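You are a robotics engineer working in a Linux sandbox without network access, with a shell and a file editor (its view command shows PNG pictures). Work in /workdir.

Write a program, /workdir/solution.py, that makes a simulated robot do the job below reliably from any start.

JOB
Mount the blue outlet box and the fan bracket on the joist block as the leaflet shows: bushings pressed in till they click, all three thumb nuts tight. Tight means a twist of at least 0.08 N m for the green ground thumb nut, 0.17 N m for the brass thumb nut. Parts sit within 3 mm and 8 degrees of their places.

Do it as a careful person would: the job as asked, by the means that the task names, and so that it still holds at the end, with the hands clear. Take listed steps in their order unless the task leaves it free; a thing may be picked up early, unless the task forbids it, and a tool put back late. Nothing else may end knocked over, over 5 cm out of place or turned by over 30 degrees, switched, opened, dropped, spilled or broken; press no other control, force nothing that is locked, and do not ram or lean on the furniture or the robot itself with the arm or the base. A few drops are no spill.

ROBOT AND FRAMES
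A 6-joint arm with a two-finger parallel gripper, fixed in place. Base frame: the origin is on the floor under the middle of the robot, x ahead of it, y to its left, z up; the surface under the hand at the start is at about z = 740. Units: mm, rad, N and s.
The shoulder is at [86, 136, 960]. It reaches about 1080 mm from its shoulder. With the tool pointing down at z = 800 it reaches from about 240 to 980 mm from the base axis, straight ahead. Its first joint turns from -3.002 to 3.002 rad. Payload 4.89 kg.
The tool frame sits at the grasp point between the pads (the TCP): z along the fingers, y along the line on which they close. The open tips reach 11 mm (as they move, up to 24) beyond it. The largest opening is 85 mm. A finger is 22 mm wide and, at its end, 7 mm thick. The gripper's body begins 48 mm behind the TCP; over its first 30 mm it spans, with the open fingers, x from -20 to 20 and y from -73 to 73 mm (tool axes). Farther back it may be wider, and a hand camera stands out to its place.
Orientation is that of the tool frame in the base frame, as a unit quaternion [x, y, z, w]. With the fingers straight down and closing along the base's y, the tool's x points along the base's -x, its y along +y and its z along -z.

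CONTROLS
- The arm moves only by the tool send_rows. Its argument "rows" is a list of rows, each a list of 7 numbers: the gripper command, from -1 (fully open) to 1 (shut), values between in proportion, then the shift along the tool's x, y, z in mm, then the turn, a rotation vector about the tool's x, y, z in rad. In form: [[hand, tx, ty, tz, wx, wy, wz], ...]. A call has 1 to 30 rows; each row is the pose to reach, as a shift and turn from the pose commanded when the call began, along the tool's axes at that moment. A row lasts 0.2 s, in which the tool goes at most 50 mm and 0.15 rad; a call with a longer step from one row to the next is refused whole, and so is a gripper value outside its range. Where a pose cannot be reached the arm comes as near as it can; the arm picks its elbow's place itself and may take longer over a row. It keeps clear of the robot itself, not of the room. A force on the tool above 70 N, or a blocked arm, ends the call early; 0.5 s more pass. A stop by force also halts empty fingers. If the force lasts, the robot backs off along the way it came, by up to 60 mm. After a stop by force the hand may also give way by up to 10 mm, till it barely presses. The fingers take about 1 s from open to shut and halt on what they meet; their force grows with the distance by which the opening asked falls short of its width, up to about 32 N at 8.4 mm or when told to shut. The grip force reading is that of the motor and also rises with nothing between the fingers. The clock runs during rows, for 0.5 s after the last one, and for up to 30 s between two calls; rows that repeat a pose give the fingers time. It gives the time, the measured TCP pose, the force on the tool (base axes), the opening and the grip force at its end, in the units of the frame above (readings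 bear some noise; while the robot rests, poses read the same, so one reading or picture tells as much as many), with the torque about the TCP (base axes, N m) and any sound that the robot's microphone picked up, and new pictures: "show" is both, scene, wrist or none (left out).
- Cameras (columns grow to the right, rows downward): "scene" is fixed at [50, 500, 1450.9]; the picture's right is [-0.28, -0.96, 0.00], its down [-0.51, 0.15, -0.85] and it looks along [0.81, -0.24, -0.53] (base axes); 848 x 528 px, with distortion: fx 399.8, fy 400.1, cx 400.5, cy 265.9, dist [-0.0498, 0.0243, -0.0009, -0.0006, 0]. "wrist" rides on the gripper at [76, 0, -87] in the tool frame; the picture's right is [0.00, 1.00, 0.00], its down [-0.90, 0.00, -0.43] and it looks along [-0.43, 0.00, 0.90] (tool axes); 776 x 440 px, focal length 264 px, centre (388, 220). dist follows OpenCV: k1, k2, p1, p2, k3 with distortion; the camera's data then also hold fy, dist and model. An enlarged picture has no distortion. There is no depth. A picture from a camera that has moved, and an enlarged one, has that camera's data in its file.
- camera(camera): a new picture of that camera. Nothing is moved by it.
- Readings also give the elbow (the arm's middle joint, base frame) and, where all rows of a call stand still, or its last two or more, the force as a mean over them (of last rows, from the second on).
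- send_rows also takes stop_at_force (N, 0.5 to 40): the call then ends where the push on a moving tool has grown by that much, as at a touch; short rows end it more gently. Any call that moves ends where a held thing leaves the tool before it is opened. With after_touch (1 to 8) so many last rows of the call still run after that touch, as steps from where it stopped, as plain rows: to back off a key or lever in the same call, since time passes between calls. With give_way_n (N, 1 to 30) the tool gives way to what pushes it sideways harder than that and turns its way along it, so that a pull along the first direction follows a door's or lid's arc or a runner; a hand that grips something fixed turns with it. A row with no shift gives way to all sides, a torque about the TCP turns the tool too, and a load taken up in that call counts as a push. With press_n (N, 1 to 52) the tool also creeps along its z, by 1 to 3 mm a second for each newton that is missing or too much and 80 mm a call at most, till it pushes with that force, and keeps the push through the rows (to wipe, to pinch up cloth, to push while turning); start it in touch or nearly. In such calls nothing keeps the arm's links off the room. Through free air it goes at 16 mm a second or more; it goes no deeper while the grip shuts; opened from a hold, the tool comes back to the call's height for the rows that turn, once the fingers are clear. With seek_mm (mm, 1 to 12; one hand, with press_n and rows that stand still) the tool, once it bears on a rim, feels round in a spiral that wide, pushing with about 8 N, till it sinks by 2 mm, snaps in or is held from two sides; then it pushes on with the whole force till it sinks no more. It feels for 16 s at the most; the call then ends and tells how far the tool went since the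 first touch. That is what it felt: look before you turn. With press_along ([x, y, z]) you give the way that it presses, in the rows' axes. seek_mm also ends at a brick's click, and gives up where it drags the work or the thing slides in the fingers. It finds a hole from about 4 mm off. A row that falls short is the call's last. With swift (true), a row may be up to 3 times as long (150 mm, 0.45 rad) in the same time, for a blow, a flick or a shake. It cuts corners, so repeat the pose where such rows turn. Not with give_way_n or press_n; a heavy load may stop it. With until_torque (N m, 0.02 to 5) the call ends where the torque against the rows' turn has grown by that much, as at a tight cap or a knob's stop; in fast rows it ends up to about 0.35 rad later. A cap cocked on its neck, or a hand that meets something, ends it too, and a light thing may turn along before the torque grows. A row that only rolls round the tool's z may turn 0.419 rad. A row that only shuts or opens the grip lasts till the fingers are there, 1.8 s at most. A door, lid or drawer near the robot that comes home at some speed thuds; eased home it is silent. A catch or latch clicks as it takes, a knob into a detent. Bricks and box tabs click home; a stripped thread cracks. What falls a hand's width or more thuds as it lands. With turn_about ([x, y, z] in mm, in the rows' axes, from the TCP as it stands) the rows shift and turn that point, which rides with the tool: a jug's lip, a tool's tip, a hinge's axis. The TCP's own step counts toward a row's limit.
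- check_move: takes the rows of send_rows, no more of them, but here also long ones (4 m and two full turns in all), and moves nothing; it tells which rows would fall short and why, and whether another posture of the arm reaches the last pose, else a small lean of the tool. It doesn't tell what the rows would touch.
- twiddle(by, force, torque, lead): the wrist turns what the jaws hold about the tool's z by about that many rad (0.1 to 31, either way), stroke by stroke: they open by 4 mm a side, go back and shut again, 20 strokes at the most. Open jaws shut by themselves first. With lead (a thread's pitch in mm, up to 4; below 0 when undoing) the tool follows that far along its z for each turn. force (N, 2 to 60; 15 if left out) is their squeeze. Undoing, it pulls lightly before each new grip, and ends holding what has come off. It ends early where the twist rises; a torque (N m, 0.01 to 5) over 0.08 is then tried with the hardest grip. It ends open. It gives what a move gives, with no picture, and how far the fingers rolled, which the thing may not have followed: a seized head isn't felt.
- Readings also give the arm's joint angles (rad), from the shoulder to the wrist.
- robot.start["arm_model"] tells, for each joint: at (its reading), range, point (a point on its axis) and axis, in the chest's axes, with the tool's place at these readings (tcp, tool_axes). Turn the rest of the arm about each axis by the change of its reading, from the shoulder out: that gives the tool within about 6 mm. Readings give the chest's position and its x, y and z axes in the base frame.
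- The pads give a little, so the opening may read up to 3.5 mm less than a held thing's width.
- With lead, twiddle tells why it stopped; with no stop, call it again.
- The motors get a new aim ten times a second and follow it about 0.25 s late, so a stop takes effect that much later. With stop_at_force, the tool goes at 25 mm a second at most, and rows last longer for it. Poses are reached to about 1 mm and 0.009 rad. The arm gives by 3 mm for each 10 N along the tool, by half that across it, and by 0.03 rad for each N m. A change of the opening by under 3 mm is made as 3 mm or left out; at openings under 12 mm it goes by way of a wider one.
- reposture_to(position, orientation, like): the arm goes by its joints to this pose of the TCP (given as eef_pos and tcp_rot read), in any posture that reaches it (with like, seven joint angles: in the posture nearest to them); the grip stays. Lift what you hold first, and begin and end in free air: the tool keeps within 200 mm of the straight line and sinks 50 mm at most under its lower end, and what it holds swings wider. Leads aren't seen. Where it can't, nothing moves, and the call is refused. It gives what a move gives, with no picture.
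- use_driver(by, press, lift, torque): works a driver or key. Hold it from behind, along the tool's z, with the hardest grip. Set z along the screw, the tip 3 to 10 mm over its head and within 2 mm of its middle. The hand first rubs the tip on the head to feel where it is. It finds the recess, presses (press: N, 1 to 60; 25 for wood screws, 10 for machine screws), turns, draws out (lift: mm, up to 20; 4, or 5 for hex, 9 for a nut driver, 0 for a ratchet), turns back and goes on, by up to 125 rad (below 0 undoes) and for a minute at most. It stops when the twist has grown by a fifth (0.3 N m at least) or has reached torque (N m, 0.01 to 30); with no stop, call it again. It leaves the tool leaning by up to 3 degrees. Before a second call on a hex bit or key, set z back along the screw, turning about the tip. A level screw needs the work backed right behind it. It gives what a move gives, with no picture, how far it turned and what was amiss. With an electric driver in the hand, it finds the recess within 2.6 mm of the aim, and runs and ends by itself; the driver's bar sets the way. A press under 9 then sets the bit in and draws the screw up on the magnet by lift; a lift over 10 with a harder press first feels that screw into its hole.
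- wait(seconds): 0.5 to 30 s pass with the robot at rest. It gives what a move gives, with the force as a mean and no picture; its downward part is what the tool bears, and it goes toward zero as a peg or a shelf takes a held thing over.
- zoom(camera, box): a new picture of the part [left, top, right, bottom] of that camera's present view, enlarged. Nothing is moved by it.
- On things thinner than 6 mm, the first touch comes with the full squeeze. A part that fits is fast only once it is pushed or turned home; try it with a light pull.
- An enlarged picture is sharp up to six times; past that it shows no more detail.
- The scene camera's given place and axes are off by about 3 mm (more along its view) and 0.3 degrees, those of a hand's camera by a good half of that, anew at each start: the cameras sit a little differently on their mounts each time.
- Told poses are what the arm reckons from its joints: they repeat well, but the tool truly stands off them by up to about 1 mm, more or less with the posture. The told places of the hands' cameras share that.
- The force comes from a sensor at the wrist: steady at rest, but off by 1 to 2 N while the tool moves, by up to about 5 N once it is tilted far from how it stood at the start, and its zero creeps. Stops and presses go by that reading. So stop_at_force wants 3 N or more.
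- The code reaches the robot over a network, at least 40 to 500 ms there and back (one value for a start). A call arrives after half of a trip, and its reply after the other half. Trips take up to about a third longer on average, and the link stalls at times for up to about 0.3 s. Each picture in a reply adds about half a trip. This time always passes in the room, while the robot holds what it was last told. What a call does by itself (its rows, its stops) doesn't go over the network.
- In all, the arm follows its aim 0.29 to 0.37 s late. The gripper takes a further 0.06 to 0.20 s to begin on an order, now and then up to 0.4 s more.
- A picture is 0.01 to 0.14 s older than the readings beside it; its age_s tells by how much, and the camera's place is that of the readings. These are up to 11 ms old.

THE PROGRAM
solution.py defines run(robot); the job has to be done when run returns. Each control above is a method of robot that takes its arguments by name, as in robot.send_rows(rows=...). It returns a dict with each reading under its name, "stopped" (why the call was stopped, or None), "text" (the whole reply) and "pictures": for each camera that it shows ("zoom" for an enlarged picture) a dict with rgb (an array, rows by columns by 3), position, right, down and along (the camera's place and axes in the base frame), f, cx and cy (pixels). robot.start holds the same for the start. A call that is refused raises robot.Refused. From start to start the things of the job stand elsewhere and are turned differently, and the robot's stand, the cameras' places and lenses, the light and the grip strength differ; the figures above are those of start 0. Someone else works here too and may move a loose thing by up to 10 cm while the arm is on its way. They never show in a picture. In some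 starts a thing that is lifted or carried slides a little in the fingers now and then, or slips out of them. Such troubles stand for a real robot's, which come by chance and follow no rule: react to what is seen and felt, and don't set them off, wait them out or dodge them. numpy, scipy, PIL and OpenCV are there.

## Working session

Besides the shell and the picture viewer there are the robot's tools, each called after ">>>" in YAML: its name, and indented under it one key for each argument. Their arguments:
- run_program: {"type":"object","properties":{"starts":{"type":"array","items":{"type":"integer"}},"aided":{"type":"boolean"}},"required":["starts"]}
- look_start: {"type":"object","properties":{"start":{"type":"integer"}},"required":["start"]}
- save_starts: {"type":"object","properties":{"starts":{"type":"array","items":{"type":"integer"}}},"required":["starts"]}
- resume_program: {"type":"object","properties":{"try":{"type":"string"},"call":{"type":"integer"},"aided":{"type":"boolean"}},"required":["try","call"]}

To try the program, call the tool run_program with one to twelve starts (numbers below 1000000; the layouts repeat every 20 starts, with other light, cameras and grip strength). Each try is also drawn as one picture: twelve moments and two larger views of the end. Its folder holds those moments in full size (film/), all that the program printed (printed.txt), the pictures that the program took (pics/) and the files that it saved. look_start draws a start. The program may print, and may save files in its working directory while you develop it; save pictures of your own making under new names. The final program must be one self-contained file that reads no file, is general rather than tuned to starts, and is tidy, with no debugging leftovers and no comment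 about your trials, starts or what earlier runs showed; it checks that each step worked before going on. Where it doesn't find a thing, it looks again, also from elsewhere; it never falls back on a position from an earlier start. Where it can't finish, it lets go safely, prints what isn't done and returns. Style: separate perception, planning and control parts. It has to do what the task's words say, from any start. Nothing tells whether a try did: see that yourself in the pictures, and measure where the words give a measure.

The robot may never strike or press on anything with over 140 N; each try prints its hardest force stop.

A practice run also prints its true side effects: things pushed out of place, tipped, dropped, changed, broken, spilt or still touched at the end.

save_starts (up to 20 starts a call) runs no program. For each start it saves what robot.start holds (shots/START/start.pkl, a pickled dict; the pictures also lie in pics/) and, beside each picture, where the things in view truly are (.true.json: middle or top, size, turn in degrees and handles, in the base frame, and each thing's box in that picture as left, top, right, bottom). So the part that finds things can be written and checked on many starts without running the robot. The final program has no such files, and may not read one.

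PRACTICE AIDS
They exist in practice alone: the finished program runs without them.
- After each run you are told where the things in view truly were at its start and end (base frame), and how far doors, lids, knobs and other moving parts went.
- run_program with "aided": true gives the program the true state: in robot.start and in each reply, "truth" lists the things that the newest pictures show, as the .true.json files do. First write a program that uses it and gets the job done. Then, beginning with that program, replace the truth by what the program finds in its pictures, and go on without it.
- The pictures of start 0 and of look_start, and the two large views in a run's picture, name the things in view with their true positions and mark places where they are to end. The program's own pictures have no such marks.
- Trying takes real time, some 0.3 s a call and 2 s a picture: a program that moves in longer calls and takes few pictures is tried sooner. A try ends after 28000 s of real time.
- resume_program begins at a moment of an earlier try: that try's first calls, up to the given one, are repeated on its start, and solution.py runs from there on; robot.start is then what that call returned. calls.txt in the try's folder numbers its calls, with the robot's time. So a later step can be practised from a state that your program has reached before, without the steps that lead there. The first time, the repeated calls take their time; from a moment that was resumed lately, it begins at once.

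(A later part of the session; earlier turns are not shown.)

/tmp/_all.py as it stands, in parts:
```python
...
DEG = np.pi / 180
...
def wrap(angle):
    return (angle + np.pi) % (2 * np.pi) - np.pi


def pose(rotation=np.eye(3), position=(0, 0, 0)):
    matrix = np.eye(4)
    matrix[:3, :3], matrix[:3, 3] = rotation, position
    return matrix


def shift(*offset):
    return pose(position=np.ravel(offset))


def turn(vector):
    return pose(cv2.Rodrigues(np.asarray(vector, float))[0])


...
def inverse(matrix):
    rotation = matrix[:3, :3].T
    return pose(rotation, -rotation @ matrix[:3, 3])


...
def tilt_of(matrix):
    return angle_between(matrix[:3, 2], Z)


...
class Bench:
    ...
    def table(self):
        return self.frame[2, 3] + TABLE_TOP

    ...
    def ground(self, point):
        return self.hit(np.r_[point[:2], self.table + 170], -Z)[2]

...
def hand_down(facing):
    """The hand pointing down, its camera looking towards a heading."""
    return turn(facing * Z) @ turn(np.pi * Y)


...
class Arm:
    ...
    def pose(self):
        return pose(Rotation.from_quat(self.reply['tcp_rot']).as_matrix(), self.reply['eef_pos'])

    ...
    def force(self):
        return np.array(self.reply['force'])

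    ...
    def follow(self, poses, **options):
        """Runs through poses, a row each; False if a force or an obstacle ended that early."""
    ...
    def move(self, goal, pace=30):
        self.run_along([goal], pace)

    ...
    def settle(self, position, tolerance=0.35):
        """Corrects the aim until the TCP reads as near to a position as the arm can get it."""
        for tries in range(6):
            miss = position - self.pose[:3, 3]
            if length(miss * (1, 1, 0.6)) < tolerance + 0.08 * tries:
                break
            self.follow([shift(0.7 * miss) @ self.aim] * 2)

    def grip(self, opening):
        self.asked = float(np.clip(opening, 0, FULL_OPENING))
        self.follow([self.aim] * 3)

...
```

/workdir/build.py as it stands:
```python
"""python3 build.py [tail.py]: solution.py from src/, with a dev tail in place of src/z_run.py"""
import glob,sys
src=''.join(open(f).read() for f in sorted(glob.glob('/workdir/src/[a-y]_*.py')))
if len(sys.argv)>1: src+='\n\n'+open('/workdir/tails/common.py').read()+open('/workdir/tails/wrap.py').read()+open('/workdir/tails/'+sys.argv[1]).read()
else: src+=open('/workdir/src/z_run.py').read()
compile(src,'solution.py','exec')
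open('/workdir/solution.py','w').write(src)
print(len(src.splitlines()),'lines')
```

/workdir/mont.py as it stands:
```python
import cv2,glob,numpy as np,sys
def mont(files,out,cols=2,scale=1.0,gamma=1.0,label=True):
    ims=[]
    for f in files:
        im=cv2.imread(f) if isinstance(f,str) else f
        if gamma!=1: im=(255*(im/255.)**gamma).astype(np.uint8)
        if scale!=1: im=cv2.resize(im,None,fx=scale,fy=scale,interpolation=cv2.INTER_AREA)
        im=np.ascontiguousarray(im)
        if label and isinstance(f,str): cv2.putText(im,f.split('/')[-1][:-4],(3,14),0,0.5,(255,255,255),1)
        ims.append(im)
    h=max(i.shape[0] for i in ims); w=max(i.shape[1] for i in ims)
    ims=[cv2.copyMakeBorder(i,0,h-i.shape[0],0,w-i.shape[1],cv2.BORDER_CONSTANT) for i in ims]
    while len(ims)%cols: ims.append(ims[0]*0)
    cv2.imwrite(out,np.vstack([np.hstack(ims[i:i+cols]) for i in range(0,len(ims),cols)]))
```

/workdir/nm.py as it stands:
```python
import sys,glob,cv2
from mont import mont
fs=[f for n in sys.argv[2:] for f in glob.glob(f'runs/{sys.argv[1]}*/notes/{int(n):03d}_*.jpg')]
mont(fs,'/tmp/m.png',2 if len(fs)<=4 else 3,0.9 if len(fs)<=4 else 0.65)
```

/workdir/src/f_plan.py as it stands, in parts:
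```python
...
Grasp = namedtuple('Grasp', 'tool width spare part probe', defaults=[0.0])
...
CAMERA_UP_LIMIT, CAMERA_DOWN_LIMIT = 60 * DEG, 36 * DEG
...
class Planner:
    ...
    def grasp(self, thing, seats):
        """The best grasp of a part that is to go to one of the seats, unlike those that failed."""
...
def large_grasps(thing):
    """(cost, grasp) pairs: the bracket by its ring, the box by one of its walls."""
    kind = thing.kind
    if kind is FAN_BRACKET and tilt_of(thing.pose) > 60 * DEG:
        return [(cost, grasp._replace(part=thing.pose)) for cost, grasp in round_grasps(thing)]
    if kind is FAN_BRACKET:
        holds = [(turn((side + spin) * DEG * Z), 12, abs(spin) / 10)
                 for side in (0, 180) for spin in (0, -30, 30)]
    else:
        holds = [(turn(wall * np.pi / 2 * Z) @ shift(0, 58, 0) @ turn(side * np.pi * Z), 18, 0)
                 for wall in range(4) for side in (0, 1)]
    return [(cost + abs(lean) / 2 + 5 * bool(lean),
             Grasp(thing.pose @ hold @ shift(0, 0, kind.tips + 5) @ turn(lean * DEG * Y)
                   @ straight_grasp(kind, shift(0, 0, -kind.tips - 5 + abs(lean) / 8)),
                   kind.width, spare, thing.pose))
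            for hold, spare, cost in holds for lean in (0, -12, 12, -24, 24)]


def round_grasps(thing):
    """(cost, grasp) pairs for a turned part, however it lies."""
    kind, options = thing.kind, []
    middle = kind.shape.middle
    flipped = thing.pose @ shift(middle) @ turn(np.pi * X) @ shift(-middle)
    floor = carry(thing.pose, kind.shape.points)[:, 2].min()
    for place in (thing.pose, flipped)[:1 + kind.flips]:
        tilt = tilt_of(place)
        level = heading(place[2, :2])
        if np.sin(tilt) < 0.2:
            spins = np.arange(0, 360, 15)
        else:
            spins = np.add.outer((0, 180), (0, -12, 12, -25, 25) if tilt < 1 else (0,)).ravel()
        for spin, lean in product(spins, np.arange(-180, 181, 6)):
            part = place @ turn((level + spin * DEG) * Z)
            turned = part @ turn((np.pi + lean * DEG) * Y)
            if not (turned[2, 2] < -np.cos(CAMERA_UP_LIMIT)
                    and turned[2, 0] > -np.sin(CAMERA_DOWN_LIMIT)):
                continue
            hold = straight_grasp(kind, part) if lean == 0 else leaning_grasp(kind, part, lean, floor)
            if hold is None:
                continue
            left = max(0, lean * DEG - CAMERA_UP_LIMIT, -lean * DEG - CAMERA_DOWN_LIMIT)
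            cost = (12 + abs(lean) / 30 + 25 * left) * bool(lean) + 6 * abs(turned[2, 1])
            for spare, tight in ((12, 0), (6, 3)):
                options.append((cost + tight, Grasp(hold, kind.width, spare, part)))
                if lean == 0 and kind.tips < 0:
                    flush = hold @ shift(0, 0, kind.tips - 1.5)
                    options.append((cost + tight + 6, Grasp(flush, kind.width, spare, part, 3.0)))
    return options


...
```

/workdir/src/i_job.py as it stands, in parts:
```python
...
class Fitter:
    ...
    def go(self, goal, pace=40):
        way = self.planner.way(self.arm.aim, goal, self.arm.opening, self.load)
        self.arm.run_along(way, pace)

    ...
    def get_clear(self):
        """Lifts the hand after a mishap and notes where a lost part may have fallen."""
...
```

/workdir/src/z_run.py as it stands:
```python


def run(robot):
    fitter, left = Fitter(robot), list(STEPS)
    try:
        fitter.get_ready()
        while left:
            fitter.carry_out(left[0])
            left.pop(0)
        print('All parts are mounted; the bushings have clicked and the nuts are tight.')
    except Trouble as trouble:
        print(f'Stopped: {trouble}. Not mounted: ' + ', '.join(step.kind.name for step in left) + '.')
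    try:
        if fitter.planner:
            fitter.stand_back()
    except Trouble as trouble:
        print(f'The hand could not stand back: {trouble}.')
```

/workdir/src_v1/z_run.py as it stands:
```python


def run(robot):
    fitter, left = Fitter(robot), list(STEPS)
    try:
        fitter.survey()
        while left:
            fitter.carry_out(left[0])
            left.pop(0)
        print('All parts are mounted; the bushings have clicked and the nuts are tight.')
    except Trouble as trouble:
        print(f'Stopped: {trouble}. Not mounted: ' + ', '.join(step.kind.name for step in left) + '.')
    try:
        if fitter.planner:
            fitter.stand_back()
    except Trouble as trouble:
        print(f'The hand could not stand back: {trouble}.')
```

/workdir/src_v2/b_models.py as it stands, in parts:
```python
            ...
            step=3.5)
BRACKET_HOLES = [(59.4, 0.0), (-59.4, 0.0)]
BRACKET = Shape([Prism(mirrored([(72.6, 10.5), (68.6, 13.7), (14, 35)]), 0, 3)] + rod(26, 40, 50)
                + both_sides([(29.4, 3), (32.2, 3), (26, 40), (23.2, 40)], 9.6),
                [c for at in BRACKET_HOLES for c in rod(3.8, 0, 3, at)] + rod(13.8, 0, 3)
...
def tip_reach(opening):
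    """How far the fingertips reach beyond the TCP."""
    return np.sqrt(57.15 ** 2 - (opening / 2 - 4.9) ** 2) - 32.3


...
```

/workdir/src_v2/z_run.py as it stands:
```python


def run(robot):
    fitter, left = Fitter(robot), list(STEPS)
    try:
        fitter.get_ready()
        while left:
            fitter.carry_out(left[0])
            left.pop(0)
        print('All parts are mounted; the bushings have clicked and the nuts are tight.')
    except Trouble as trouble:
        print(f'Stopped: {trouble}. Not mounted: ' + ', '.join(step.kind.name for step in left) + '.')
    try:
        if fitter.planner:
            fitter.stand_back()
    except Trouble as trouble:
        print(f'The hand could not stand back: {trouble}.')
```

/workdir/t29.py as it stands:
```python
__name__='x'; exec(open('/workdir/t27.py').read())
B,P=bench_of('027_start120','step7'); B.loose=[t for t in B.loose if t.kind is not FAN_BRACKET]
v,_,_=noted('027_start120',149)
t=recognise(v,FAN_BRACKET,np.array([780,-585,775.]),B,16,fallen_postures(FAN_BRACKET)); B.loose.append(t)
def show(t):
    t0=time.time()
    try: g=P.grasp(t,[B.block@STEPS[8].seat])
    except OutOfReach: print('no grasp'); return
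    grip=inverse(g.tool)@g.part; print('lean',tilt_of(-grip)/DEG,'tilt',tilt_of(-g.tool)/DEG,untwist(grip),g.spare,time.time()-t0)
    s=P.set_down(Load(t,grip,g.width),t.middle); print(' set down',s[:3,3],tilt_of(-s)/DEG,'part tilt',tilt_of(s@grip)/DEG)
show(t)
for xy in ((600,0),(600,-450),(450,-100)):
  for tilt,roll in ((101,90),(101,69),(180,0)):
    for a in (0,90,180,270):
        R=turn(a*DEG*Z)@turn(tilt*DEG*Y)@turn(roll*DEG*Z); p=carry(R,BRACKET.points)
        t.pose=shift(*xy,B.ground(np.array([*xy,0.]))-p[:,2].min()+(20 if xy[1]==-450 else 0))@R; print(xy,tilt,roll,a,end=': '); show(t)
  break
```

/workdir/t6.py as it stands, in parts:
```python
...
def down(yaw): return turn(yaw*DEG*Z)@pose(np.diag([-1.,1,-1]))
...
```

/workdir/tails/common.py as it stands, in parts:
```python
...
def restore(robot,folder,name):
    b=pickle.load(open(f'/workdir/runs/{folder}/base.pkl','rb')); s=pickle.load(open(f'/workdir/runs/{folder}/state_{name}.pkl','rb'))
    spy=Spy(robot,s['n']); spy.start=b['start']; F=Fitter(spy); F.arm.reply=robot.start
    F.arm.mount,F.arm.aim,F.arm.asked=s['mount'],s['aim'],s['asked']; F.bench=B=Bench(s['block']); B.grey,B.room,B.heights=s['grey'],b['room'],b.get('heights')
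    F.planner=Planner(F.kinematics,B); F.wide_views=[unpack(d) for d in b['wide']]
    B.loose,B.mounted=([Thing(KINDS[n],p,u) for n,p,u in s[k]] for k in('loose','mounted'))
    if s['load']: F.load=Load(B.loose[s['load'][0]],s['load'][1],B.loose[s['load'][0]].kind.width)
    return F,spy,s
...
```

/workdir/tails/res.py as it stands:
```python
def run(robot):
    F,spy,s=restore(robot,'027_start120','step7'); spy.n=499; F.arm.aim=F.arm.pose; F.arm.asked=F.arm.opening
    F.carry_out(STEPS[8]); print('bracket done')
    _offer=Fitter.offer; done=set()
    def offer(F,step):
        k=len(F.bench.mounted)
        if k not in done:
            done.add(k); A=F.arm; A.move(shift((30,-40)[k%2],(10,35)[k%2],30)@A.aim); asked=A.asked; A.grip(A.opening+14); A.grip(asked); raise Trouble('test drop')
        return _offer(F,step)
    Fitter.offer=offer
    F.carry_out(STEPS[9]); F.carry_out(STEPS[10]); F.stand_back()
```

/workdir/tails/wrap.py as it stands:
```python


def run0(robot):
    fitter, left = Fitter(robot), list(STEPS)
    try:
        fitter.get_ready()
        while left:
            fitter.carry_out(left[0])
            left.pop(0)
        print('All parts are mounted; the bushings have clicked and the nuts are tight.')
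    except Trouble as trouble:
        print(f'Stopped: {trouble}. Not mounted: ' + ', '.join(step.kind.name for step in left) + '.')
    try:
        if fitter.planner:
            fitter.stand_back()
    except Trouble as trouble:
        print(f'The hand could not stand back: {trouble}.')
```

>>> resume_program:
  try: "runs/027_start120"
  call: 499

```text
start 120: the program crashed; ended at 1692 s after 20 calls; force stops 0; side effects: none; picture: runs/029_start120/film.png
truly, at the start (base frame, mm): blue outlet box middle [507.0, 129.0, 767.0], turned 61.0 degrees; steel spacer middle [789.0, 45.0, 758.0], turned 123.0 degrees; rubber isolator middle [667.0, -656.0, 744.0], turned -35.0 degrees; wide washer middle [628.0, -470.0, 759.0], turned -90.0 degrees; steel spacer middle [522.0, -51.0, 767.0], turned -66.0 degrees; rubber isolator middle [411.0, -477.0, 744.0], turned 60.0 degrees; wide washer middle [568.0, -470.0, 759.0], turned -90.0 degrees; ball seat bracket middle [760.0, -517.0, 772.0], turned 15.0 degrees; green ground thumb nut middle [640.0, 178.0, 748.0], turned 108.0 degrees; cable bushing middle [723.0, -190.0, 758.0], turned 106.0 degrees; brass thumb nut middle [628.0, -535.0, 756.0], turned 90.0 degrees; cable bushing middle [776.0, 118.0, 749.0], turned 58.0 degrees; brass thumb nut middle [568.0, -535.0, 756.0], turned 90.0 degrees
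truly, at the end (base frame, mm): blue outlet box middle [598.0, -239.0, 814.0], turned -90.0 degrees; steel spacer middle [640.0, -281.0, 816.0], turned 79.0 degrees; rubber isolator middle [639.0, -281.0, 838.0], turned -3.0 degrees; rubber isolator middle [555.0, -196.0, 838.0], turned 78.0 degrees; ball seat bracket middle [786.0, -589.0, 770.0], turned 28.0 degrees; green ground thumb nut middle [598.0, -239.0, 810.0], turned 68.0 degrees; brass thumb nut middle [628.0, -535.0, 756.0], turned 90.0 degrees; brass thumb nut middle [568.0, -535.0, 756.0], turned 90.0 degrees; yellow plug middle [760.0, -758.0, 746.0], turned 1.0 degrees; black plug middle [796.0, -758.0, 746.0], turned 1.0 degrees; red plug middle [726.0, -758.0, 746.0], turned 179.0 degrees; green plug middle [690.0, -758.0, 746.0], turned 179.0 degrees; blue plug middle [654.0, -758.0, 746.0], turned 179.0 degrees; wiring chart middle [932.0, -865.0, 873.0], turned -90.0 degrees; outlet box leaflet middle [897.0, -213.0, 873.0], turned -87.0 degrees; grey kit board middle [623.0, -240.0, 751.0], turned -90.0 degrees
===== 8 fan bracket real 1s
  block [1, 2] [-0.11  0.08  0.  ] T0.0 Y0.0 sup 0.87 box [-0.35  0.88  0.52] T0.3 Y0.4
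  inspect [3, 4] fan bracket [ 766.2 -513.1  784.8] [ 769.61 -516.34  760.23] T10.9 Y100.7 sure 0.06 hover 0.5 guesses [11, 11]
  scan 1 ([np.float64(161.4280932158906)], [np.float64(-277.940642149591)], np.float64(0.0)) {}
  cand fan bracket [ 786. -588.  770.] T102 0.62
  inspect [5, 6] fan bracket [ 785.7 -589.1  769.7] [ 774.24 -567.42  774.54] T101.2 Y28.2 sure 0.70 hover -0.1 guesses [101, 101]
  inspect [7, 8] fan bracket [ 785.6 -588.9  769.6] [ 774.15 -567.27  774.41] T101.2 Y28.2 sure 0.71 hover -0.2 guesses [101, 101]
Traceback (most recent call last):
  File "solution.py", line 2294, in run
    F.carry_out(STEPS[8]); print('bracket done')
    ~~~~~~~~~~~^^^^^^^^^^
  File "solution.py", line 2256, in new
    out=old(F,*a,**k)
  File "solution.py", line 2142, in carry_out
    self.fetch(step)
    ~~~~~~~~~~^^^^^^
  File "solution.py", line 1947, in fetch
    self.pick(thing, self.seats_of(step))
    ~~~~~~~~~^^^^^^^^^^^^^^^^^^^^^^^^^^^^
  File "solution.py", line 1868, in pick
    grasp = self.planner.grasp(thing, seats)
  File "solution.py", line 2269, in _grasp2
    g=_grasp(P,thing,seats); print(f'  grasp lean {g.lean/DEG:.0f} tilt {tilt_of(-g.tool)/DEG:.0f} facing {heading(-g.tool[:3,0])/DEG:.0f} open {g.opening} at',g.tool[:3,3]); return g
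                                                   ^^^^^^
AttributeError: 'Grasp' object has no attribute 'lean'
```

```bash
cd /workdir && grep -l "g.lean" tails/* ; python3 - <<'EOF'
for p in ('tails/common.py','tails/wrap.py'):
    s=open(p).read()
    s=s.replace("grasp lean {g.lean/DEG:.0f}","grasp lean {tilt_of(-inverse(g.part)@g.tool)/DEG:.0f}").replace("open {g.opening}","open {g.width:.1f}+{g.spare} probe {g.probe}")
    open(p,'w').write(s)
EOF
grep -n "grasp lean" tails/*; wc -l tails/*; python3 build.py res.py
```

```text
tails/common.py
tails/common.py:111:    g=_grasp(P,thing,seats); print(f'  grasp lean {tilt_of(-inverse(g.part)@g.tool)/DEG:.0f} tilt {tilt_of(-g.tool)/DEG:.0f} facing {heading(-g.tool[:3,0])/DEG:.0f} open {g.width:.1f}+{g.spare} probe {g.probe} at',g.tool[:3,3]); return g
   10 tails/clr.py
   40 tails/collect.py
  115 tails/common.py
   14 tails/dbg.py
   23 tails/drops.py
    2 tails/full.py
   10 tails/m1.py
   14 tails/m2.py
   23 tails/m3.py
    5 tails/m4.py
   11 tails/res.py
    7 tails/survey.py
   11 tails/tq.py
   12 tails/tq1.py
   18 tails/wrap.py
  315 total
2302 lines
```

>>> resume_program:
  try: "runs/027_start120"
  call: 499

```text
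start 120: the program crashed; ended at 2070 s after 128 calls; force stops 0; side effects: none; picture: runs/030_start120/film.png
truly, at the start (base frame, mm): blue outlet box middle [507.0, 129.0, 767.0], turned 61.0 degrees; steel spacer middle [789.0, 45.0, 758.0], turned 123.0 degrees; rubber isolator middle [667.0, -656.0, 744.0], turned -35.0 degrees; wide washer middle [628.0, -470.0, 759.0], turned -90.0 degrees; steel spacer middle [522.0, -51.0, 767.0], turned -66.0 degrees; rubber isolator middle [411.0, -477.0, 744.0], turned 60.0 degrees; wide washer middle [568.0, -470.0, 759.0], turned -90.0 degrees; ball seat bracket middle [760.0, -517.0, 772.0], turned 15.0 degrees; green ground thumb nut middle [640.0, 178.0, 748.0], turned 108.0 degrees; cable bushing middle [723.0, -190.0, 758.0], turned 106.0 degrees; brass thumb nut middle [628.0, -535.0, 756.0], turned 90.0 degrees; cable bushing middle [776.0, 118.0, 749.0], turned 58.0 degrees; brass thumb nut middle [568.0, -535.0, 756.0], turned 90.0 degrees
truly, at the end (base frame, mm): blue outlet box middle [598.0, -239.0, 814.0], turned -90.0 degrees; steel spacer middle [640.0, -281.0, 816.0], turned 79.0 degrees; rubber isolator middle [639.0, -281.0, 838.0], turned -3.0 degrees; rubber isolator middle [555.0, -196.0, 838.0], turned 78.0 degrees; ball seat bracket middle [822.0, -620.0, 770.0], turned 6.0 degrees; green ground thumb nut middle [598.0, -239.0, 810.0], turned 68.0 degrees; brass thumb nut middle [628.0, -535.0, 756.0], turned 90.0 degrees; brass thumb nut middle [568.0, -535.0, 756.0], turned 90.0 degrees; yellow plug middle [760.0, -758.0, 746.0], turned 1.0 degrees; red plug middle [726.0, -758.0, 746.0], turned 179.0 degrees; black plug middle [796.0, -758.0, 746.0],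 turned 1.0 degrees; green plug middle [690.0, -758.0, 746.0], turned 179.0 degrees; blue plug middle [654.0, -758.0, 746.0], turned 179.0 degrees; wiring chart middle [932.0, -865.0, 873.0], turned -90.0 degrees; grey kit board middle [623.0, -240.0, 751.0], turned -90.0 degrees; joist block middle [598.0, -239.0, 803.0], turned -90.0 degrees
-589.39  773.81] T89.6 Y-177.5 sure 0.05 hover -0.8 guesses [14, 90]
  scan 2 ([np.float64(204.50673530858523)], [np.float64(-368.7934174967843)], np.float64(0.0)) {}
  cand fan bracket [ 821. -620.  770.] T101 0.55
  inspect [21, 22] fan bracket [ 821.3 -620.2  769.8] [ 818.53 -595.8   774.53] T100.8 Y6.5 sure 0.72 hover 0.2 guesses [101, 101]
  inspect [23, 24] fan bracket [ 821.4 -620.1  769.9] [ 818.6 -595.7  774.6] T100.8 Y6.5 sure 0.72 hover 0.3 guesses [101, 101]
Trying again: the hand cannot get at the fan bracket.
  block [25, 26] [ 0.05 -0.02  0.  ] T0.0 Y-0.0 sup 0.87 box [-0.43  0.92  0.74] T0.4 Y0.5
  inspect [27, 28] fan bracket [ 821.3 -620.2  769.8] [ 818.57 -595.78  774.48] T100.9 Y6.5 sure 0.71 hover 0.2 guesses [101, 101]
Trying again: the hand cannot get at the fan bracket.
  block [29, 30] [ 0.17 -0.01  0.  ] T0.0 Y0.0 sup 0.86 box [-0.43  0.92  0.56] T0.4 Y0.4
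  inspect [31, 32] fan bracket [ 821.1 -620.   769.9] [ 818.32 -595.6   774.6 ] T100.8 Y6.5 sure 0.72 hover 0.3 guesses [101, 101]
Trying again: the hand cannot get at the fan bracket.
  block [33, 34] [-0.04 -0.09  0.  ] T0.0 Y-0.0 sup 0.89 box [-0.29  0.91  0.53] T0.3 Y0.4
  inspect [35, 36] fan bracket [ 821.2 -620.1  770.1] [ 818.42 -595.69  774.76] T100.8 Y6.5 sure 0.71 hover 0.4 guesses [101, 101]
Trying again: the hand cannot get at the fan bracket.
  block [37, 38] [0.05 0.45 0.  ] T0.0 Y-0.0 sup 0.87 box [-0.34  0.94  0.53] T0.5 Y0.5
  inspect [39, 40] fan bracket [ 821.3 -620.2  769.7] [ 818.5  -595.78  774.44] T100.8 Y6.5 sure 0.71 hover 0.1 guesses [101, 101]
Trying again: the hand cannot get at the fan bracket.
  block [41, 42] [-0.18 -0.22  0.  ] T0.0 Y0.0 sup 0.87 box [-0.43  0.87  0.54] T0.4 Y0.4
  inspect [43, 44] fan bracket [ 821.3 -620.   769.9] [ 818.5  -595.57  774.6 ] T100.9 Y6.5 sure 0.71 hover 0.3 guesses [101, 101]
Trying again: the hand cannot get at the fan bracket.
Traceback (most recent call last):
  File "solution.py", line 2294, in run
    F.carry_out(STEPS[8]); print('bracket done')
    ~~~~~~~~~~~^^^^^^^^^^
  File "solution.py", line 2256, in new
    out=old(F,*a,**k)
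  File "solution.py", line 2149, in carry_out
    raise Trouble(f'the {step.kind.name} could not be mounted')
<run_path>.Trouble: the fan bracket could not be mounted
```

```bash
cd /workdir && sed -n 5,32p runs/030_start120/printed.txt | cut -c1-230; python3 nm.py 030_start120 9 10 11 12
```

```text
  cand fan bracket [ 785. -589.  770.] T102 0.60
  inspect [5, 6] fan bracket [ 785.7 -589.1  769.6] [ 774.19 -567.39  774.48] T101.2 Y28.2 sure 0.71 hover -0.1 guesses [101, 101]
  inspect [7, 8] fan bracket [ 785.4 -588.8  770. ] [ 773.97 -567.15  774.85] T101.2 Y28.2 sure 0.71 hover 0.2 guesses [101, 101]
  grasp lean 114 tilt 13 facing 118 open 52.0+12 probe 0.0 at [ 792.97 -603.08  781.53]
   [526] send_rows {} 6 p [793.0, -603.1, 807.2] F [-0.6, -0.4, 0.5] T [0.05, -0.1, -0.02] o 43.2 0.0 stopped in row 6: the held thing left the tool; the commanded pose is now the measured one
Trying again: the move was cut short: stopped in row 6: the held thing left the tool; the commanded pose is now the measured one.
  block [9, 10] [0.12 0.12 0.  ] T0.0 Y0.0 sup 0.89 box [-0.22  0.86  0.3 ] T0.3 Y0.5
  inspect [11, 12] fan bracket [ 795.4 -599.8  769.3] [ 789.13 -576.04  773.98] T100.8 Y14.8 sure 0.72 hover -0.3 guesses [101, 101]
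  grasp lean 120 tilt 19 facing -75 open 52.0+12 probe 0.0 at [ 799.09 -613.75  780.51]
   [543] send_rows {} 6 p [799.3, -613.5, 805.6] F [-1.4, -0.2, 0.4] T [0.03, -0.18, 0.02] o 45.1 0.9 stopped in row 6: the held thing left the tool; the commanded pose is now the measured one
Trying again: the move was cut short: stopped in row 6: the held thing left the tool; the commanded pose is now the measured one.
  block [13, 14] [-0.11  0.16  0.  ] T0.0 Y-0.0 sup 0.88 box [-0.38  0.9   0.5 ] T0.4 Y0.4
  inspect [15, 16] fan bracket [ 802.5 -607.6  769.8] [ 804.37 -583.07  774.51] T100.7 Y-4.5 sure 0.73 hover 0.2 guesses [103, 101]
  grasp lean 126 tilt 25 facing 86 open 52.0+12 probe 0.0 at [ 801.41 -620.84  779.52]
   [559] send_rows {} 6 p [800.9, -620.8, 804.9] F [-0.5, -0.5, 0.0] T [0.03, -0.04, 0.01] o 41.3 8.7 stopped in row 6: the held thing left the tool; the commanded pose is now the measured one
Trying again: the move was cut short: stopped in row 6: the held thing left the tool; the commanded pose is now the measured one.
  block [17, 18] [-0.11 -0.14  0.  ] T0.0 Y-0.0 sup 0.89 box [-0.21  0.85  0.47] T0.2 Y0.5
  inspect [19, 20] fan bracket [ 799.  -614.4  774. ] [ 797.92 -589.39  773.81] T89.6 Y-177.5 sure 0.05 hover -0.8 guesses [14, 90]
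  scan 2 ([np.float64(204.50673530858523)], [np.float64(-368.7934174967843)], np.float64(0.0)) {}
  cand fan bracket [ 821. -620.  770.] T101 0.55
  inspect [21, 22] fan bracket [ 821.3 -620.2  769.8] [ 818.53 -595.8   774.53] T100.8 Y6.5 sure 0.72 hover 0.2 guesses [101, 101]
  inspect [23, 24] fan bracket [ 821.4 -620.1  769.9] [ 818.6 -595.7  774.6] T100.8 Y6.5 sure 0.72 hover 0.3 guesses [101, 101]
Trying again: the hand cannot get at the fan bracket.
  block [25, 26] [ 0.05 -0.02  0.  ] T0.0 Y-0.0 sup 0.87 box [-0.43  0.92  0.74] T0.4 Y0.5
  inspect [27, 28] fan bracket [ 821.3 -620.2  769.8] [ 818.57 -595.78  774.48] T100.9 Y6.5 sure 0.71 hover 0.2 guesses [101, 101]
Trying again: the hand cannot get at the fan bracket.
  block [29, 30] [ 0.17 -0.01  0.  ] T0.0 Y0.0 sup 0.86 box [-0.43  0.92  0.56] T0.4 Y0.4
  inspect [31, 32] fan bracket [ 821.1 -620.   769.9] [ 818.32 -595.6   774.6 ] T100.8 Y6.5 sure 0.72 hover 0.3 guesses [101, 101]
```

View /tmp/m.png

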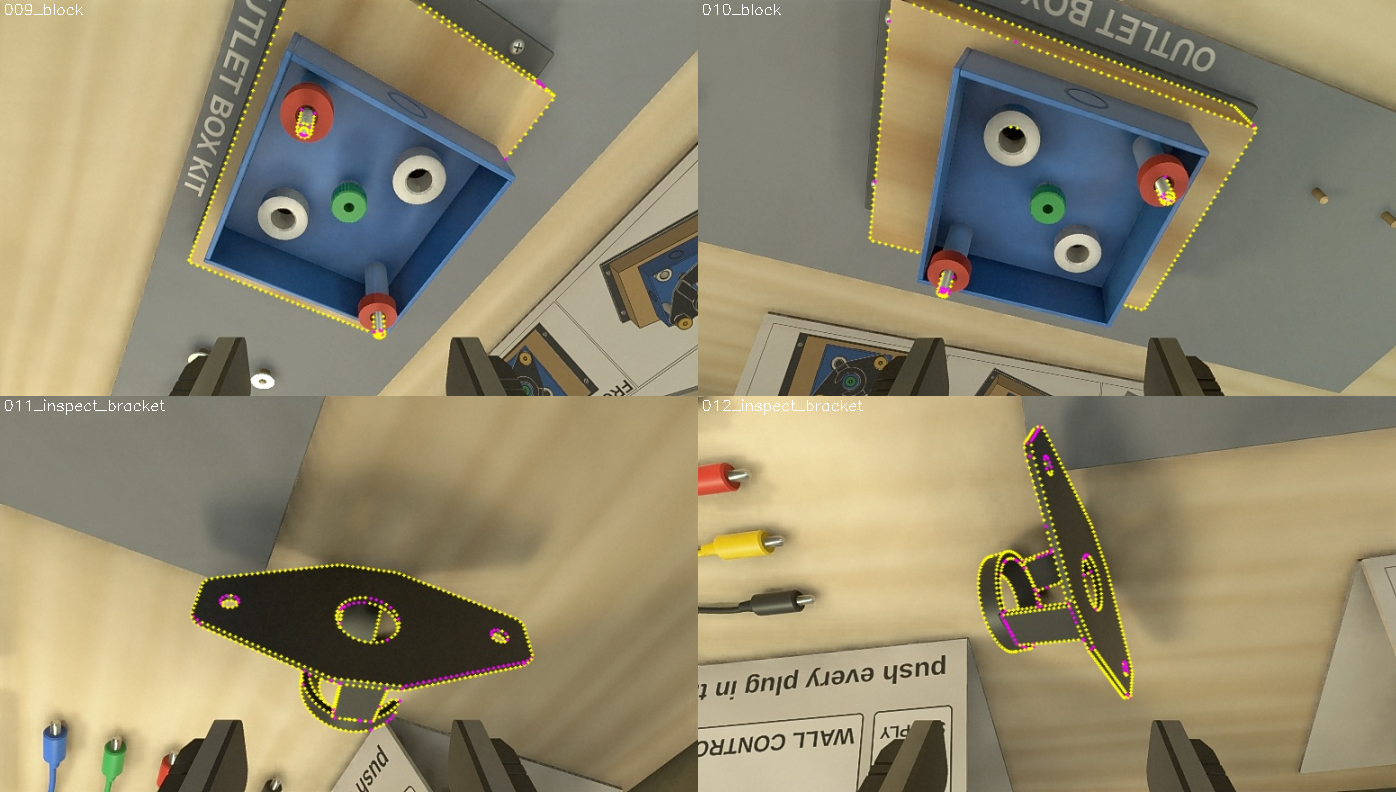

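```bash
cd /workdir && python3 - <<'EOF'
p='src/f_plan.py'; s=open(p).read()
s=s.replace('''        return [(cost, grasp._replace(part=thing.pose)) for cost, grasp in round_grasps(thing)]
''','''        return leg_grasps(thing)
''')
s=s.replace('''def round_grasps(thing):''','''def points_down(hand):
    """Whether the hand is steep enough for its body and its camera to stay off the table."""
    return hand[2, 2] < -np.cos(CAMERA_UP_LIMIT) and hand[2, 0] > -np.sin(CAMERA_DOWN_LIMIT)


def tilt_left(lean):
    """How far from upright a part stays that is gripped at a lean (in degrees) and set down."""
    return max(0, lean * DEG - CAMERA_UP_LIMIT, -lean * DEG - CAMERA_DOWN_LIMIT)


def leg_grasps(thing):
    """(cost, grasp) pairs for a bracket that lies on its side: by the edges of its upper leg."""
    leg, options = thing.pose @ shift(0, np.sign(thing.pose[2, 1]) * 27.7, 21.5), []
    for spin, lean in product((-90, 90), range(-114, 115, 6)):
        hand = leg @ turn(spin * DEG * Z) @ turn((np.pi + lean * DEG) * Y)
        if abs(lean) > 40 and points_down(hand):
            tool = hand @ shift(0, 0, 7 - tip_reach(LEG_WIDTH))
            options.append((25 * tilt_left(lean), Grasp(tool, LEG_WIDTH, 14, thing.pose)))
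    return options


def round_grasps(thing):''')
s=s.replace('''            if not (turned[2, 2] < -np.cos(CAMERA_UP_LIMIT)
                    and turned[2, 0] > -np.sin(CAMERA_DOWN_LIMIT)):
''','''            if not points_down(turned):
''')
s=s.replace('''            left = max(0, lean * DEG - CAMERA_UP_LIMIT, -lean * DEG - CAMERA_DOWN_LIMIT)
            cost = (12 + abs(lean) / 30 + 25 * left) * bool(lean)''','''            cost = (12 + abs(lean) / 30 + 25 * tilt_left(lean)) * bool(lean)''')
open(p,'w').write(s)
p='src/b_models.py'; s=open(p).read()
s=s.replace("BRACKET_HOLES = [(59.4, 0.0), (-59.4, 0.0)]\n","BRACKET_HOLES, LEG_WIDTH = [(59.4, 0.0), (-59.4, 0.0)], 19.2\n").replace("(23.2, 40)], 9.6),","(23.2, 40)], LEG_WIDTH / 2),")
open(p,'w').write(s)
EOF
python3 t29.py; python3 build.py res.py
```

```text
lean 108.00000000000001 tilt 6.988884659129649 [-29.01   0.    37.36  -0.97   0.97  -1.34] 14 0.1515824794769287
 set down [ 427.08 -482.81  811.17] 59.99999999999998 part tilt 48.00000000000001
(600, 0) 101 90 0: lean 66.0 tilt 34.999999999999986 [-8.37 -0.   51.71 -1.51  1.51 -0.98] 14 0.027183055877685547
 set down [626.92 213.88 778.12] 59.99999999999998 part tilt 6.000000000000026
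(600, 0) 101 90 90: lean 66.0 tilt 34.999999999999986 [-8.37  0.   51.71 -1.51  1.51 -0.98] 14 0.01351165771484375
 set down [626.92 213.88 778.12] 59.99999999999998 part tilt 6.000000000000026
(600, 0) 101 90 180: lean 66.0 tilt 34.999999999999986 [-8.37 -0.   51.71 -1.51  1.51 -0.98] 14 0.016298294067382812
 set down [606.78 214.29 778.12] 59.99999999999998 part tilt 6.000000000000026
(600, 0) 101 90 270: lean 72.0 tilt 29.000000000000007 [-11.89   0.    50.64  -1.44   1.44  -1.04] 14 0.04743552207946777
 set down [626.08 213.59 784.25] 59.99999999999998 part tilt 12.000000000000016
(600, 0) 101 69 0: lean 48.00000000000002 tilt 56.40199609062821 [-2.56  0.   52.63 -1.73 -1.73  0.77] 14 0.017776012420654297
 set down [591.51 190.36 789.71] 36.00000000000001 part tilt 12.000000000000016
(600, 0) 101 69 90: lean 66.00000000000001 tilt 40.571972464206 [-8.37  0.   51.71 -1.51  1.51 -0.98] 14 0.016037940979003906
 set down [626.92 213.88 778.12] 59.99999999999998 part tilt 6.000000000000026
(600, 0) 101 69 180: lean 66.00000000000001 tilt 40.571972464206 [-8.37  0.   51.71 -1.51  1.51 -0.98] 14 0.02598404884338379
 set down [606.78 214.29 778.12] 59.99999999999998 part tilt 6.000000000000026
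(600, 0) 101 69 270: lean 72.0 tilt 35.6481248967339 [-11.89   0.    50.64  -1.44   1.44  -1.04] 14 0.04906201362609863
 set down [626.08 213.59 784.25] 59.99999999999998 part tilt 11.999999999999986
(600, 0) 180 0 0: no grasp
(600, 0) 180 0 90: no grasp
(600, 0) 180 0 180: no grasp
(600, 0) 180 0 270: no grasp
2321 lines
```

>>> resume_program:
  try: "runs/027_start120"
  call: 499

```text
start 120: the program crashed; ended at 2242 s after 219 calls; force stops 2, the hardest at 70 N; side effects: none; picture: runs/031_start120/film.png
truly, at the start (base frame, mm): blue outlet box middle [507.0, 129.0, 767.0], turned 61.0 degrees; steel spacer middle [789.0, 45.0, 758.0], turned 123.0 degrees; rubber isolator middle [667.0, -656.0, 744.0], turned -35.0 degrees; wide washer middle [628.0, -470.0, 759.0], turned -90.0 degrees; steel spacer middle [522.0, -51.0, 767.0], turned -66.0 degrees; rubber isolator middle [411.0, -477.0, 744.0], turned 60.0 degrees; wide washer middle [568.0, -470.0, 759.0], turned -90.0 degrees; ball seat bracket middle [760.0, -517.0, 772.0], turned 15.0 degrees; green ground thumb nut middle [640.0, 178.0, 748.0], turned 108.0 degrees; cable bushing middle [723.0, -190.0, 758.0], turned 106.0 degrees; brass thumb nut middle [628.0, -535.0, 756.0], turned 90.0 degrees; cable bushing middle [776.0, 118.0, 749.0], turned 58.0 degrees; brass thumb nut middle [568.0, -535.0, 756.0], turned 90.0 degrees
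truly, at the end (base frame, mm): blue outlet box middle [598.0, -239.0, 814.0], turned -90.0 degrees; wide washer middle [594.0, -440.0, 750.0], turned -92.0 degrees; wide washer middle [568.0, -470.0, 759.0], turned -90.0 degrees; ball seat bracket middle [598.0, -239.0, 868.0], turned -45.0 degrees; green ground thumb nut middle [598.0, -239.0, 810.0], turned 68.0 degrees; brass thumb nut middle [628.0, -535.0, 756.0], turned 90.0 degrees; brass thumb nut middle [568.0, -535.0, 756.0], turned 90.0 degrees; joist block middle [598.0, -239.0, 803.0], turned -90.0 degrees; grey kit board middle [623.0, -240.0, 751.0], turned -90.0 degrees; outlet box leaflet middle [897.0, -213.0, 873.0], turned -87.0 degrees
 ] sup 0.08 free [-0.2   0.18 25.43] [0.09 3.09 0.01] open 13.6
Trying again: the wide washer is not in the fingers.
  block [46, 47] [-0.01 -0.26  0.  ] T0.0 Y0.0 sup 0.87 box [-0.31  0.79  0.57] T0.1 Y0.4
  inspect [48, 49] wide washer [ 593.3 -438.9  749.6] [ 593.35 -438.9   748.57] T0.0 Y0.0 sure 0.75 hover 0.2 guesses [0, 0]
  grasp lean 0 tilt 0 facing 0 open 22.0+12 probe 3.0 at [ 593.35 -438.9   774.59]
  held 50 [-0.19 -0.02 25.43] was [-0.15  0.   26.44] rot [0.01 0.   0.  ] sup 0.06 free [-0.46 -0.07 25.32] [ 1.04 -0.58  0.  ] open 12.5
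Trying again: the wide washer is not in the fingers.
  block [51, 52] [-0.06  0.03  0.  ] T0.0 Y-0.0 sup 0.85 box [-0.29  0.86  0.59] T0.0 Y0.4
  inspect [53, 54] wide washer [ 592.9 -438.9  750.2] [ 592.87 -438.86  749.23] T0.0 Y-0.0 sure 0.72 hover 0.9 guesses [0, 0]
  grasp lean 0 tilt 0 facing 91 open 22.0+12 probe 3.0 at [ 592.87 -438.86  775.25]
   [697] send_rows {} 3 p [593.1, -438.5, 774.8] F [-1.1, 0.3, 4.3] T [-0.03, -0.07, -0.06] o 12.5 0.6 mean force: [-0.87, 0.63, 3.03] | stops so far: 2, the hardest at 70 N | stopped in row 1: the force on the tool passed its limit at 70 N (the readings are from after the stop); the c
  held 55 [ 0.38  0.01 25.34] was [ 0.4   0.   25.57] rot [-0.01  0.01  0.  ] sup 0.07 free [ 0.45  0.24 25.49] [-0.17  1.76  0.  ] open 12.5
Trying again: the wide washer is not in the fingers.
  block [56, 57] [-0.   -0.08  0.  ] T0.0 Y-0.0 sup 0.84 box [-0.33  0.88  0.63] T0.1 Y0.4
  inspect [58, 59] wide washer [ 592.7 -439.1  749.8] [ 592.72 -439.14  748.75] T0.0 Y0.0 sure 0.73 hover 0.4 guesses [0, 0]
  grasp lean 0 tilt 0 facing -179 open 22.0+12 probe 3.0 at [ 592.72 -439.14  774.78]
  held 60 [-0.37  0.01 25.14] was [-0.33  0.   26.05] rot [-0.01 -0.01  0.  ] sup 0.07 free [-0.43  0.09 25.33] [-0.06  2.76 -0.  ] open 12.5
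Trying again: the wide washer is not in the fingers.
Traceback (most recent call last):
  File "solution.py", line 2321, in run
    F.carry_out(STEPS[9]); F.carry_out(STEPS[10]); F.stand_back()
    ~~~~~~~~~~~^^^^^^^^^^
  File "solution.py", line 2275, in new
    out=old(F,*a,**k)
  File "solution.py", line 2168, in carry_out
    raise Trouble(f'the {step.kind.name} could not be mounted')
<run_path>.Trouble: the wide washer could not be mounted
```

```bash
cd /workdir && sed -n 7,52p runs/031_start120/printed.txt | cut -c1-250 | grep -v "^  block"; python3 nm.py 031_start120 9 48 49 50
```

```text
  inspect [7, 8] fan bracket [ 785.6 -588.9  769.7] [ 774.11 -567.18  774.5 ] T101.1 Y28.2 sure 0.71 hover -0.1 guesses [101, 101]
  grasp lean 108 tilt 7 facing 118 open 19.2+14 probe 0.0 at [ 786.62 -588.09  815.04]
  held 9 [-28.69   0.36  36.82] was [-29.05   0.    37.16] rot [ 0.47 -0.03 -0.15] sup 0.80 free [-28.68   0.36  36.81] [ 0.47 -0.03 -0.15] open 20.0
  set_down 528
   [531] send_rows {'stop_at_force': 3} 24 p [426.6, -482.7, 809.2] F [0.4, 3.9, 1.8] T [-0.48, -0.1, 0.33] o 20.0 37.1 stopped in row 24: the force on the tool changed by as much as was asked; the commanded pose now lies on the r
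  set down done 533
  inspect [10, 11] fan bracket [ 404.  -456.1  764.7] [ 403.97 -456.15  739.67] T0.0 Y-131.3 sure 0.73 hover 0.3 guesses [0, 0]
  grasp lean 0 tilt 0 facing -131 open 52.0+12 probe 0.0 at [ 403.97 -456.15  799.98]
  held 12 [-0.67 -0.07 60.56] was [-0.22 -0.   60.63] rot [-0.09  0.   -0.06] sup 0.81 free [-0.67 -0.07 60.54] [-0.09 -0.   -0.06] open 52.0
  held 13 [-0.65 -0.07 60.46] was [-0.67 -0.07 60.56] rot [ 0.02 -0.01  0.02] sup 0.79 free [-0.65 -0.07 60.46] [ 0.02 -0.01  0.02] open 52.0
  drift 14 [0.02 0.21 0.  ] sup 0.95
  height 19.79 lateral [ 0.19 -0.06]
   [548] send_rows {'stop_at_force': 6} 15 p [596.8, -238.5, 903.0] F [-0.3, 0.4, 1.4] T [-0.06, -0.03, -0.05] o 52.0 34.6 stopped in row 15: the force on the tool changed by as much as was asked; the commanded pose now lies on the r
  height 0.18 lateral [0.52 0.3 ]
  check [15, 16] [-0.07  0.91  0.17] T0.1 Y-0.3 sup 0.75 in block [ 0.62  0.91 48.17]
## saved step8 at call 554, pics 19, t=1793.7
bracket done
===== 9 wide washer real 215s
  inspect [19, 20] wide washer [ 627.1 -469.7  758.8] [ 627.14 -469.7   757.78] T0.0 Y0.0 sure 0.87 hover 0.4 guesses [0, 0]
  grasp lean 0 tilt 0 facing -34 open 22.0+12 probe 0.0 at [ 627.14 -469.7   779.8 ]
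  held 21 [-0.05 -0.07 22.39] was [-0.04  0.   22.42] rot [ 0.03  0.04 -0.  ] sup 0.79 free [-0.02 -0.07 22.35] [0.07 0.1  0.  ] open 22.1
Trying again: test drop.
  inspect [24, 25] wide washer [ 587.2 -434.6  749.3] [ 587.23 -434.61  748.35] T0.0 Y0.0 sure 0.75 hover -0.0 guesses [0, 0]
  grasp lean 0 tilt 0 facing -89 open 22.0+12 probe 3.0 at [ 587.23 -434.61  774.37]
  held 26 [ 0.57 -0.   26.98] was [ 0.54  0.   26.45] rot [ 0.   -0.01 -0.  ] sup 0.02 free [ 0.51 -0.88 26.96] [ 0.95 -0.5  -0.01] open 12.8
Trying again: the wide washer is not in the fingers.
  inspect [29, 30] wide washer [ 587.9 -434.7  749.5] [ 587.87 -434.66  748.49] T0.0 Y-0.0 sure 0.74 hover 0.1 guesses [0, 0]
  grasp lean 0 tilt 0 facing 26 open 22.0+12 probe 3.0 at [ 587.87 -434.66  774.51]
   [607] send_rows {} 3 p [588.0, -435.0, 775.1] F [-0.9, 1.0, 5.9] T [-0.05, -0.09, -0.05] o 12.5 0.0 mean force: [-0.95, 1.28, 6.73] | stops so far: 1, the hardest at 70 N | stopped in row 1: the force on the tool passed its limit at 70 N (the read
  held 31 [ 0.06  0.01 26.34] was [ 0.08  0.   26.61] rot [-0.01  0.    0.  ] sup 0.09 free [ 0.08  1.5  26.69] [-1.53  1.45 -0.  ] open 12.8
Trying again: the wide washer is not in the fingers.
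  inspect [34, 35] wide washer [ 588.  -435.   749.8] [ 588.04 -435.02  748.8 ] T0.0 Y0.0 sure 0.73 hover 0.4 guesses [0, 0]
  grasp lean 0 tilt 0 facing -122 open 22.0+12 probe 3.0 at [ 588.04 -435.02  774.82]
  held 36 [-0.37 -0.   25.76] was [-0.36 -0.   26.1 ] rot [ 0.   -0.01 -0.  ] sup 0.08 free [-0.28  0.12 25.52] [ 1.85 -0.74 -0.  ] open 12.8
Trying again: the wide washer is not in the fingers.
  inspect [39, 40] wide washer [ 588.5 -435.3  749.6] [ 588.46 -435.34  748.56] T0.0 Y0.0 sure 0.73 hover 0.2 guesses [0, 0]
  grasp lean 0 tilt 0 facing 52 open 22.0+12 probe 3.0 at [ 588.46 -435.34  774.59]
   [645] send_rows {} 6 p [588.5, -435.2, 793.4] F [-0.5, -0.2, 0.8] T [0.0, -0.1, -0.08] o 12.5 0.0 stops so far: 1, the hardest at 70 N | stopped in row 5: the held thing left the tool; the commanded pose is now the measured one
Trying again: the move was cut short: stopped in row 5: the held thing left the tool; the commanded pose is now the measured one.
  inspect [43, 44] wide washer [ 593.1 -438.9  749.8] [ 593.11 -438.87  748.79] T0.0 Y0.0 sure 0.73 hover 0.4 guesses [0, 0]
```

View /tmp/m.png

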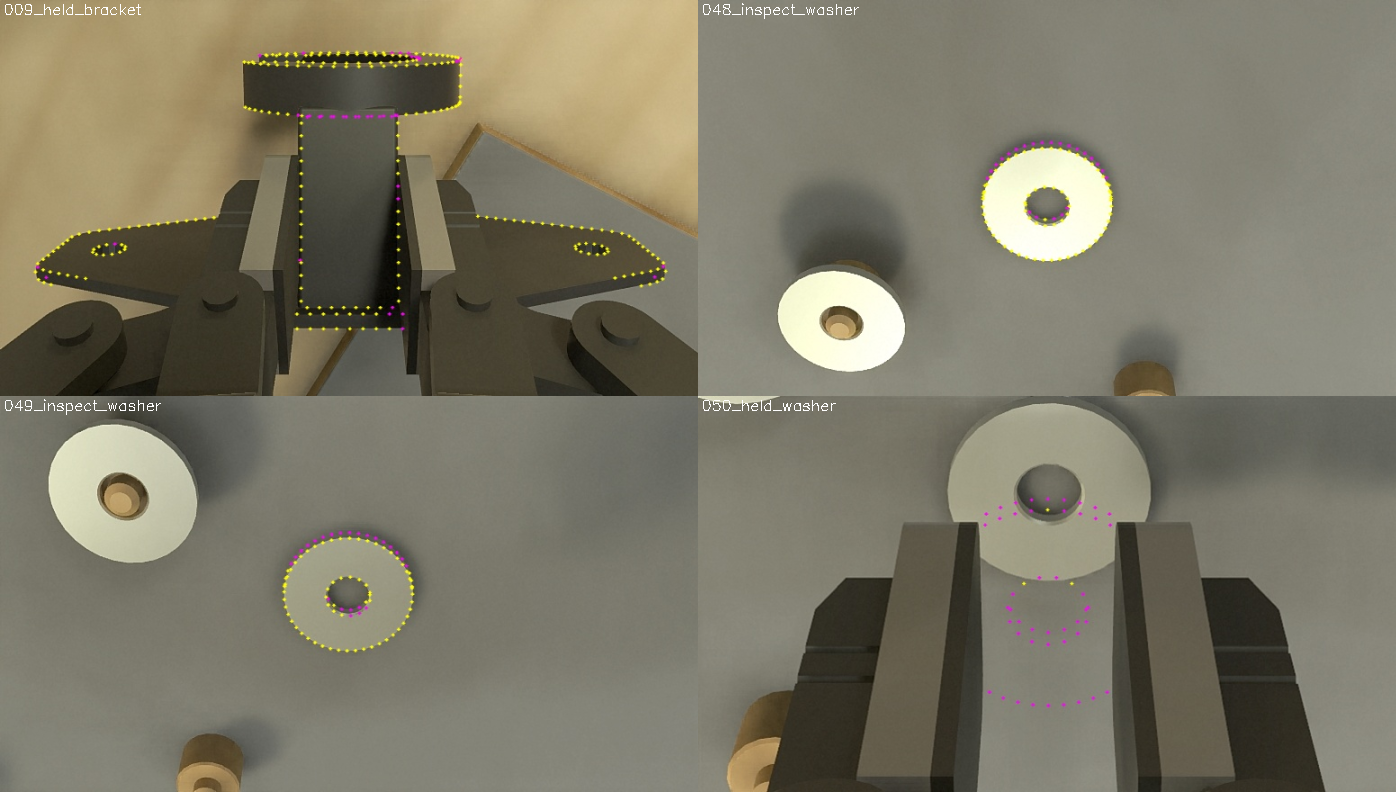

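```bash
cd /workdir && sed -n 70,100p runs/031_start120/calls.txt | tr '\n' ';' | cut -c1-1200; ls runs/031_start120; head -3 runs/031_start120/calls.txt
```

```text
70 253.2 s send_rows;71 253.5 s zoom;72 262.7 s send_rows;73 263.1 s zoom;74 267.4 s send_rows;75 267.7 s zoom;76 273.6 s send_rows;77 273.9 s zoom;78 278.2 s send_rows;79 278.6 s zoom;80 293.0 s send_rows;81 293.5 s zoom;82 298.4 s send_rows;83 298.8 s zoom;84 307.3 s send_rows;85 307.6 s zoom;86 312.2 s send_rows;87 312.6 s zoom;88 324.0 s send_rows;89 324.5 s zoom;90 329.3 s send_rows;91 329.7 s zoom;92 335.3 s send_rows;93 335.7 s zoom;94 340.4 s send_rows;95 340.8 s zoom;96 353.1 s send_rows;97 353.5 s zoom;98 357.8 s send_rows;99 358.2 s zoom;100 363.3 s send_rows;
base.pkl
calls.txt
film
film.png
notes
pics
printed.txt
scan1.pkl
solution.py
state_step8.pkl
1 0.2 s camera
2 10.3 s send_rows
3 10.7 s zoom
```

```bash
cd /workdir && cat > tails/res.py <<'EOF'
def run(robot):
    F,spy,s=restore(robot,'031_start120','step8'); spy.n=588; F.arm.aim=F.arm.pose; F.arm.asked=F.arm.opening; A=F.arm
    F.get_clear()
    print('ground',F.bench.ground(np.array([640,-400,0.])))
    for opening in (34,24):
        A.grip(opening); goal=shift(640,-400,781)@hand_down(0); F.go(shift(30*Z)@goal); A.move(goal); A.settle(goal[:3,3])
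        for i in range(12):
            A.follow([shift(-1*Z)@A.aim]*4); print(opening,A.opening,'aim',A.aim[2,3].round(2),'z',A.pose[2,3],'F',A.force)
            if A.force[2]>14: break
        A.move(shift(30*Z)@goal)
EOF
python3 build.py res.py; sed -n 580,600p runs/031_start120/calls.txt | tr '\n' ';'
```

```text
2320 lines
580 1867.0 s zoom;581 1871.2 s send_rows;582 1871.6 s zoom;583 1874.7 s send_rows;584 1879.1 s send_rows;585 1879.5 s zoom;586 1881.1 s send_rows;587 1886.6 s send_rows;588 1888.8 s send_rows;589 1891.2 s send_rows;590 1891.5 s zoom;591 1894.0 s send_rows;592 1896.4 s send_rows;593 1901.1 s send_rows;594 1901.5 s zoom;595 1907.8 s send_rows;596 1908.1 s zoom;597 1913.8 s send_rows;598 1914.1 s zoom;599 1918.2 s send_rows;600 1918.6 s zoom;
```

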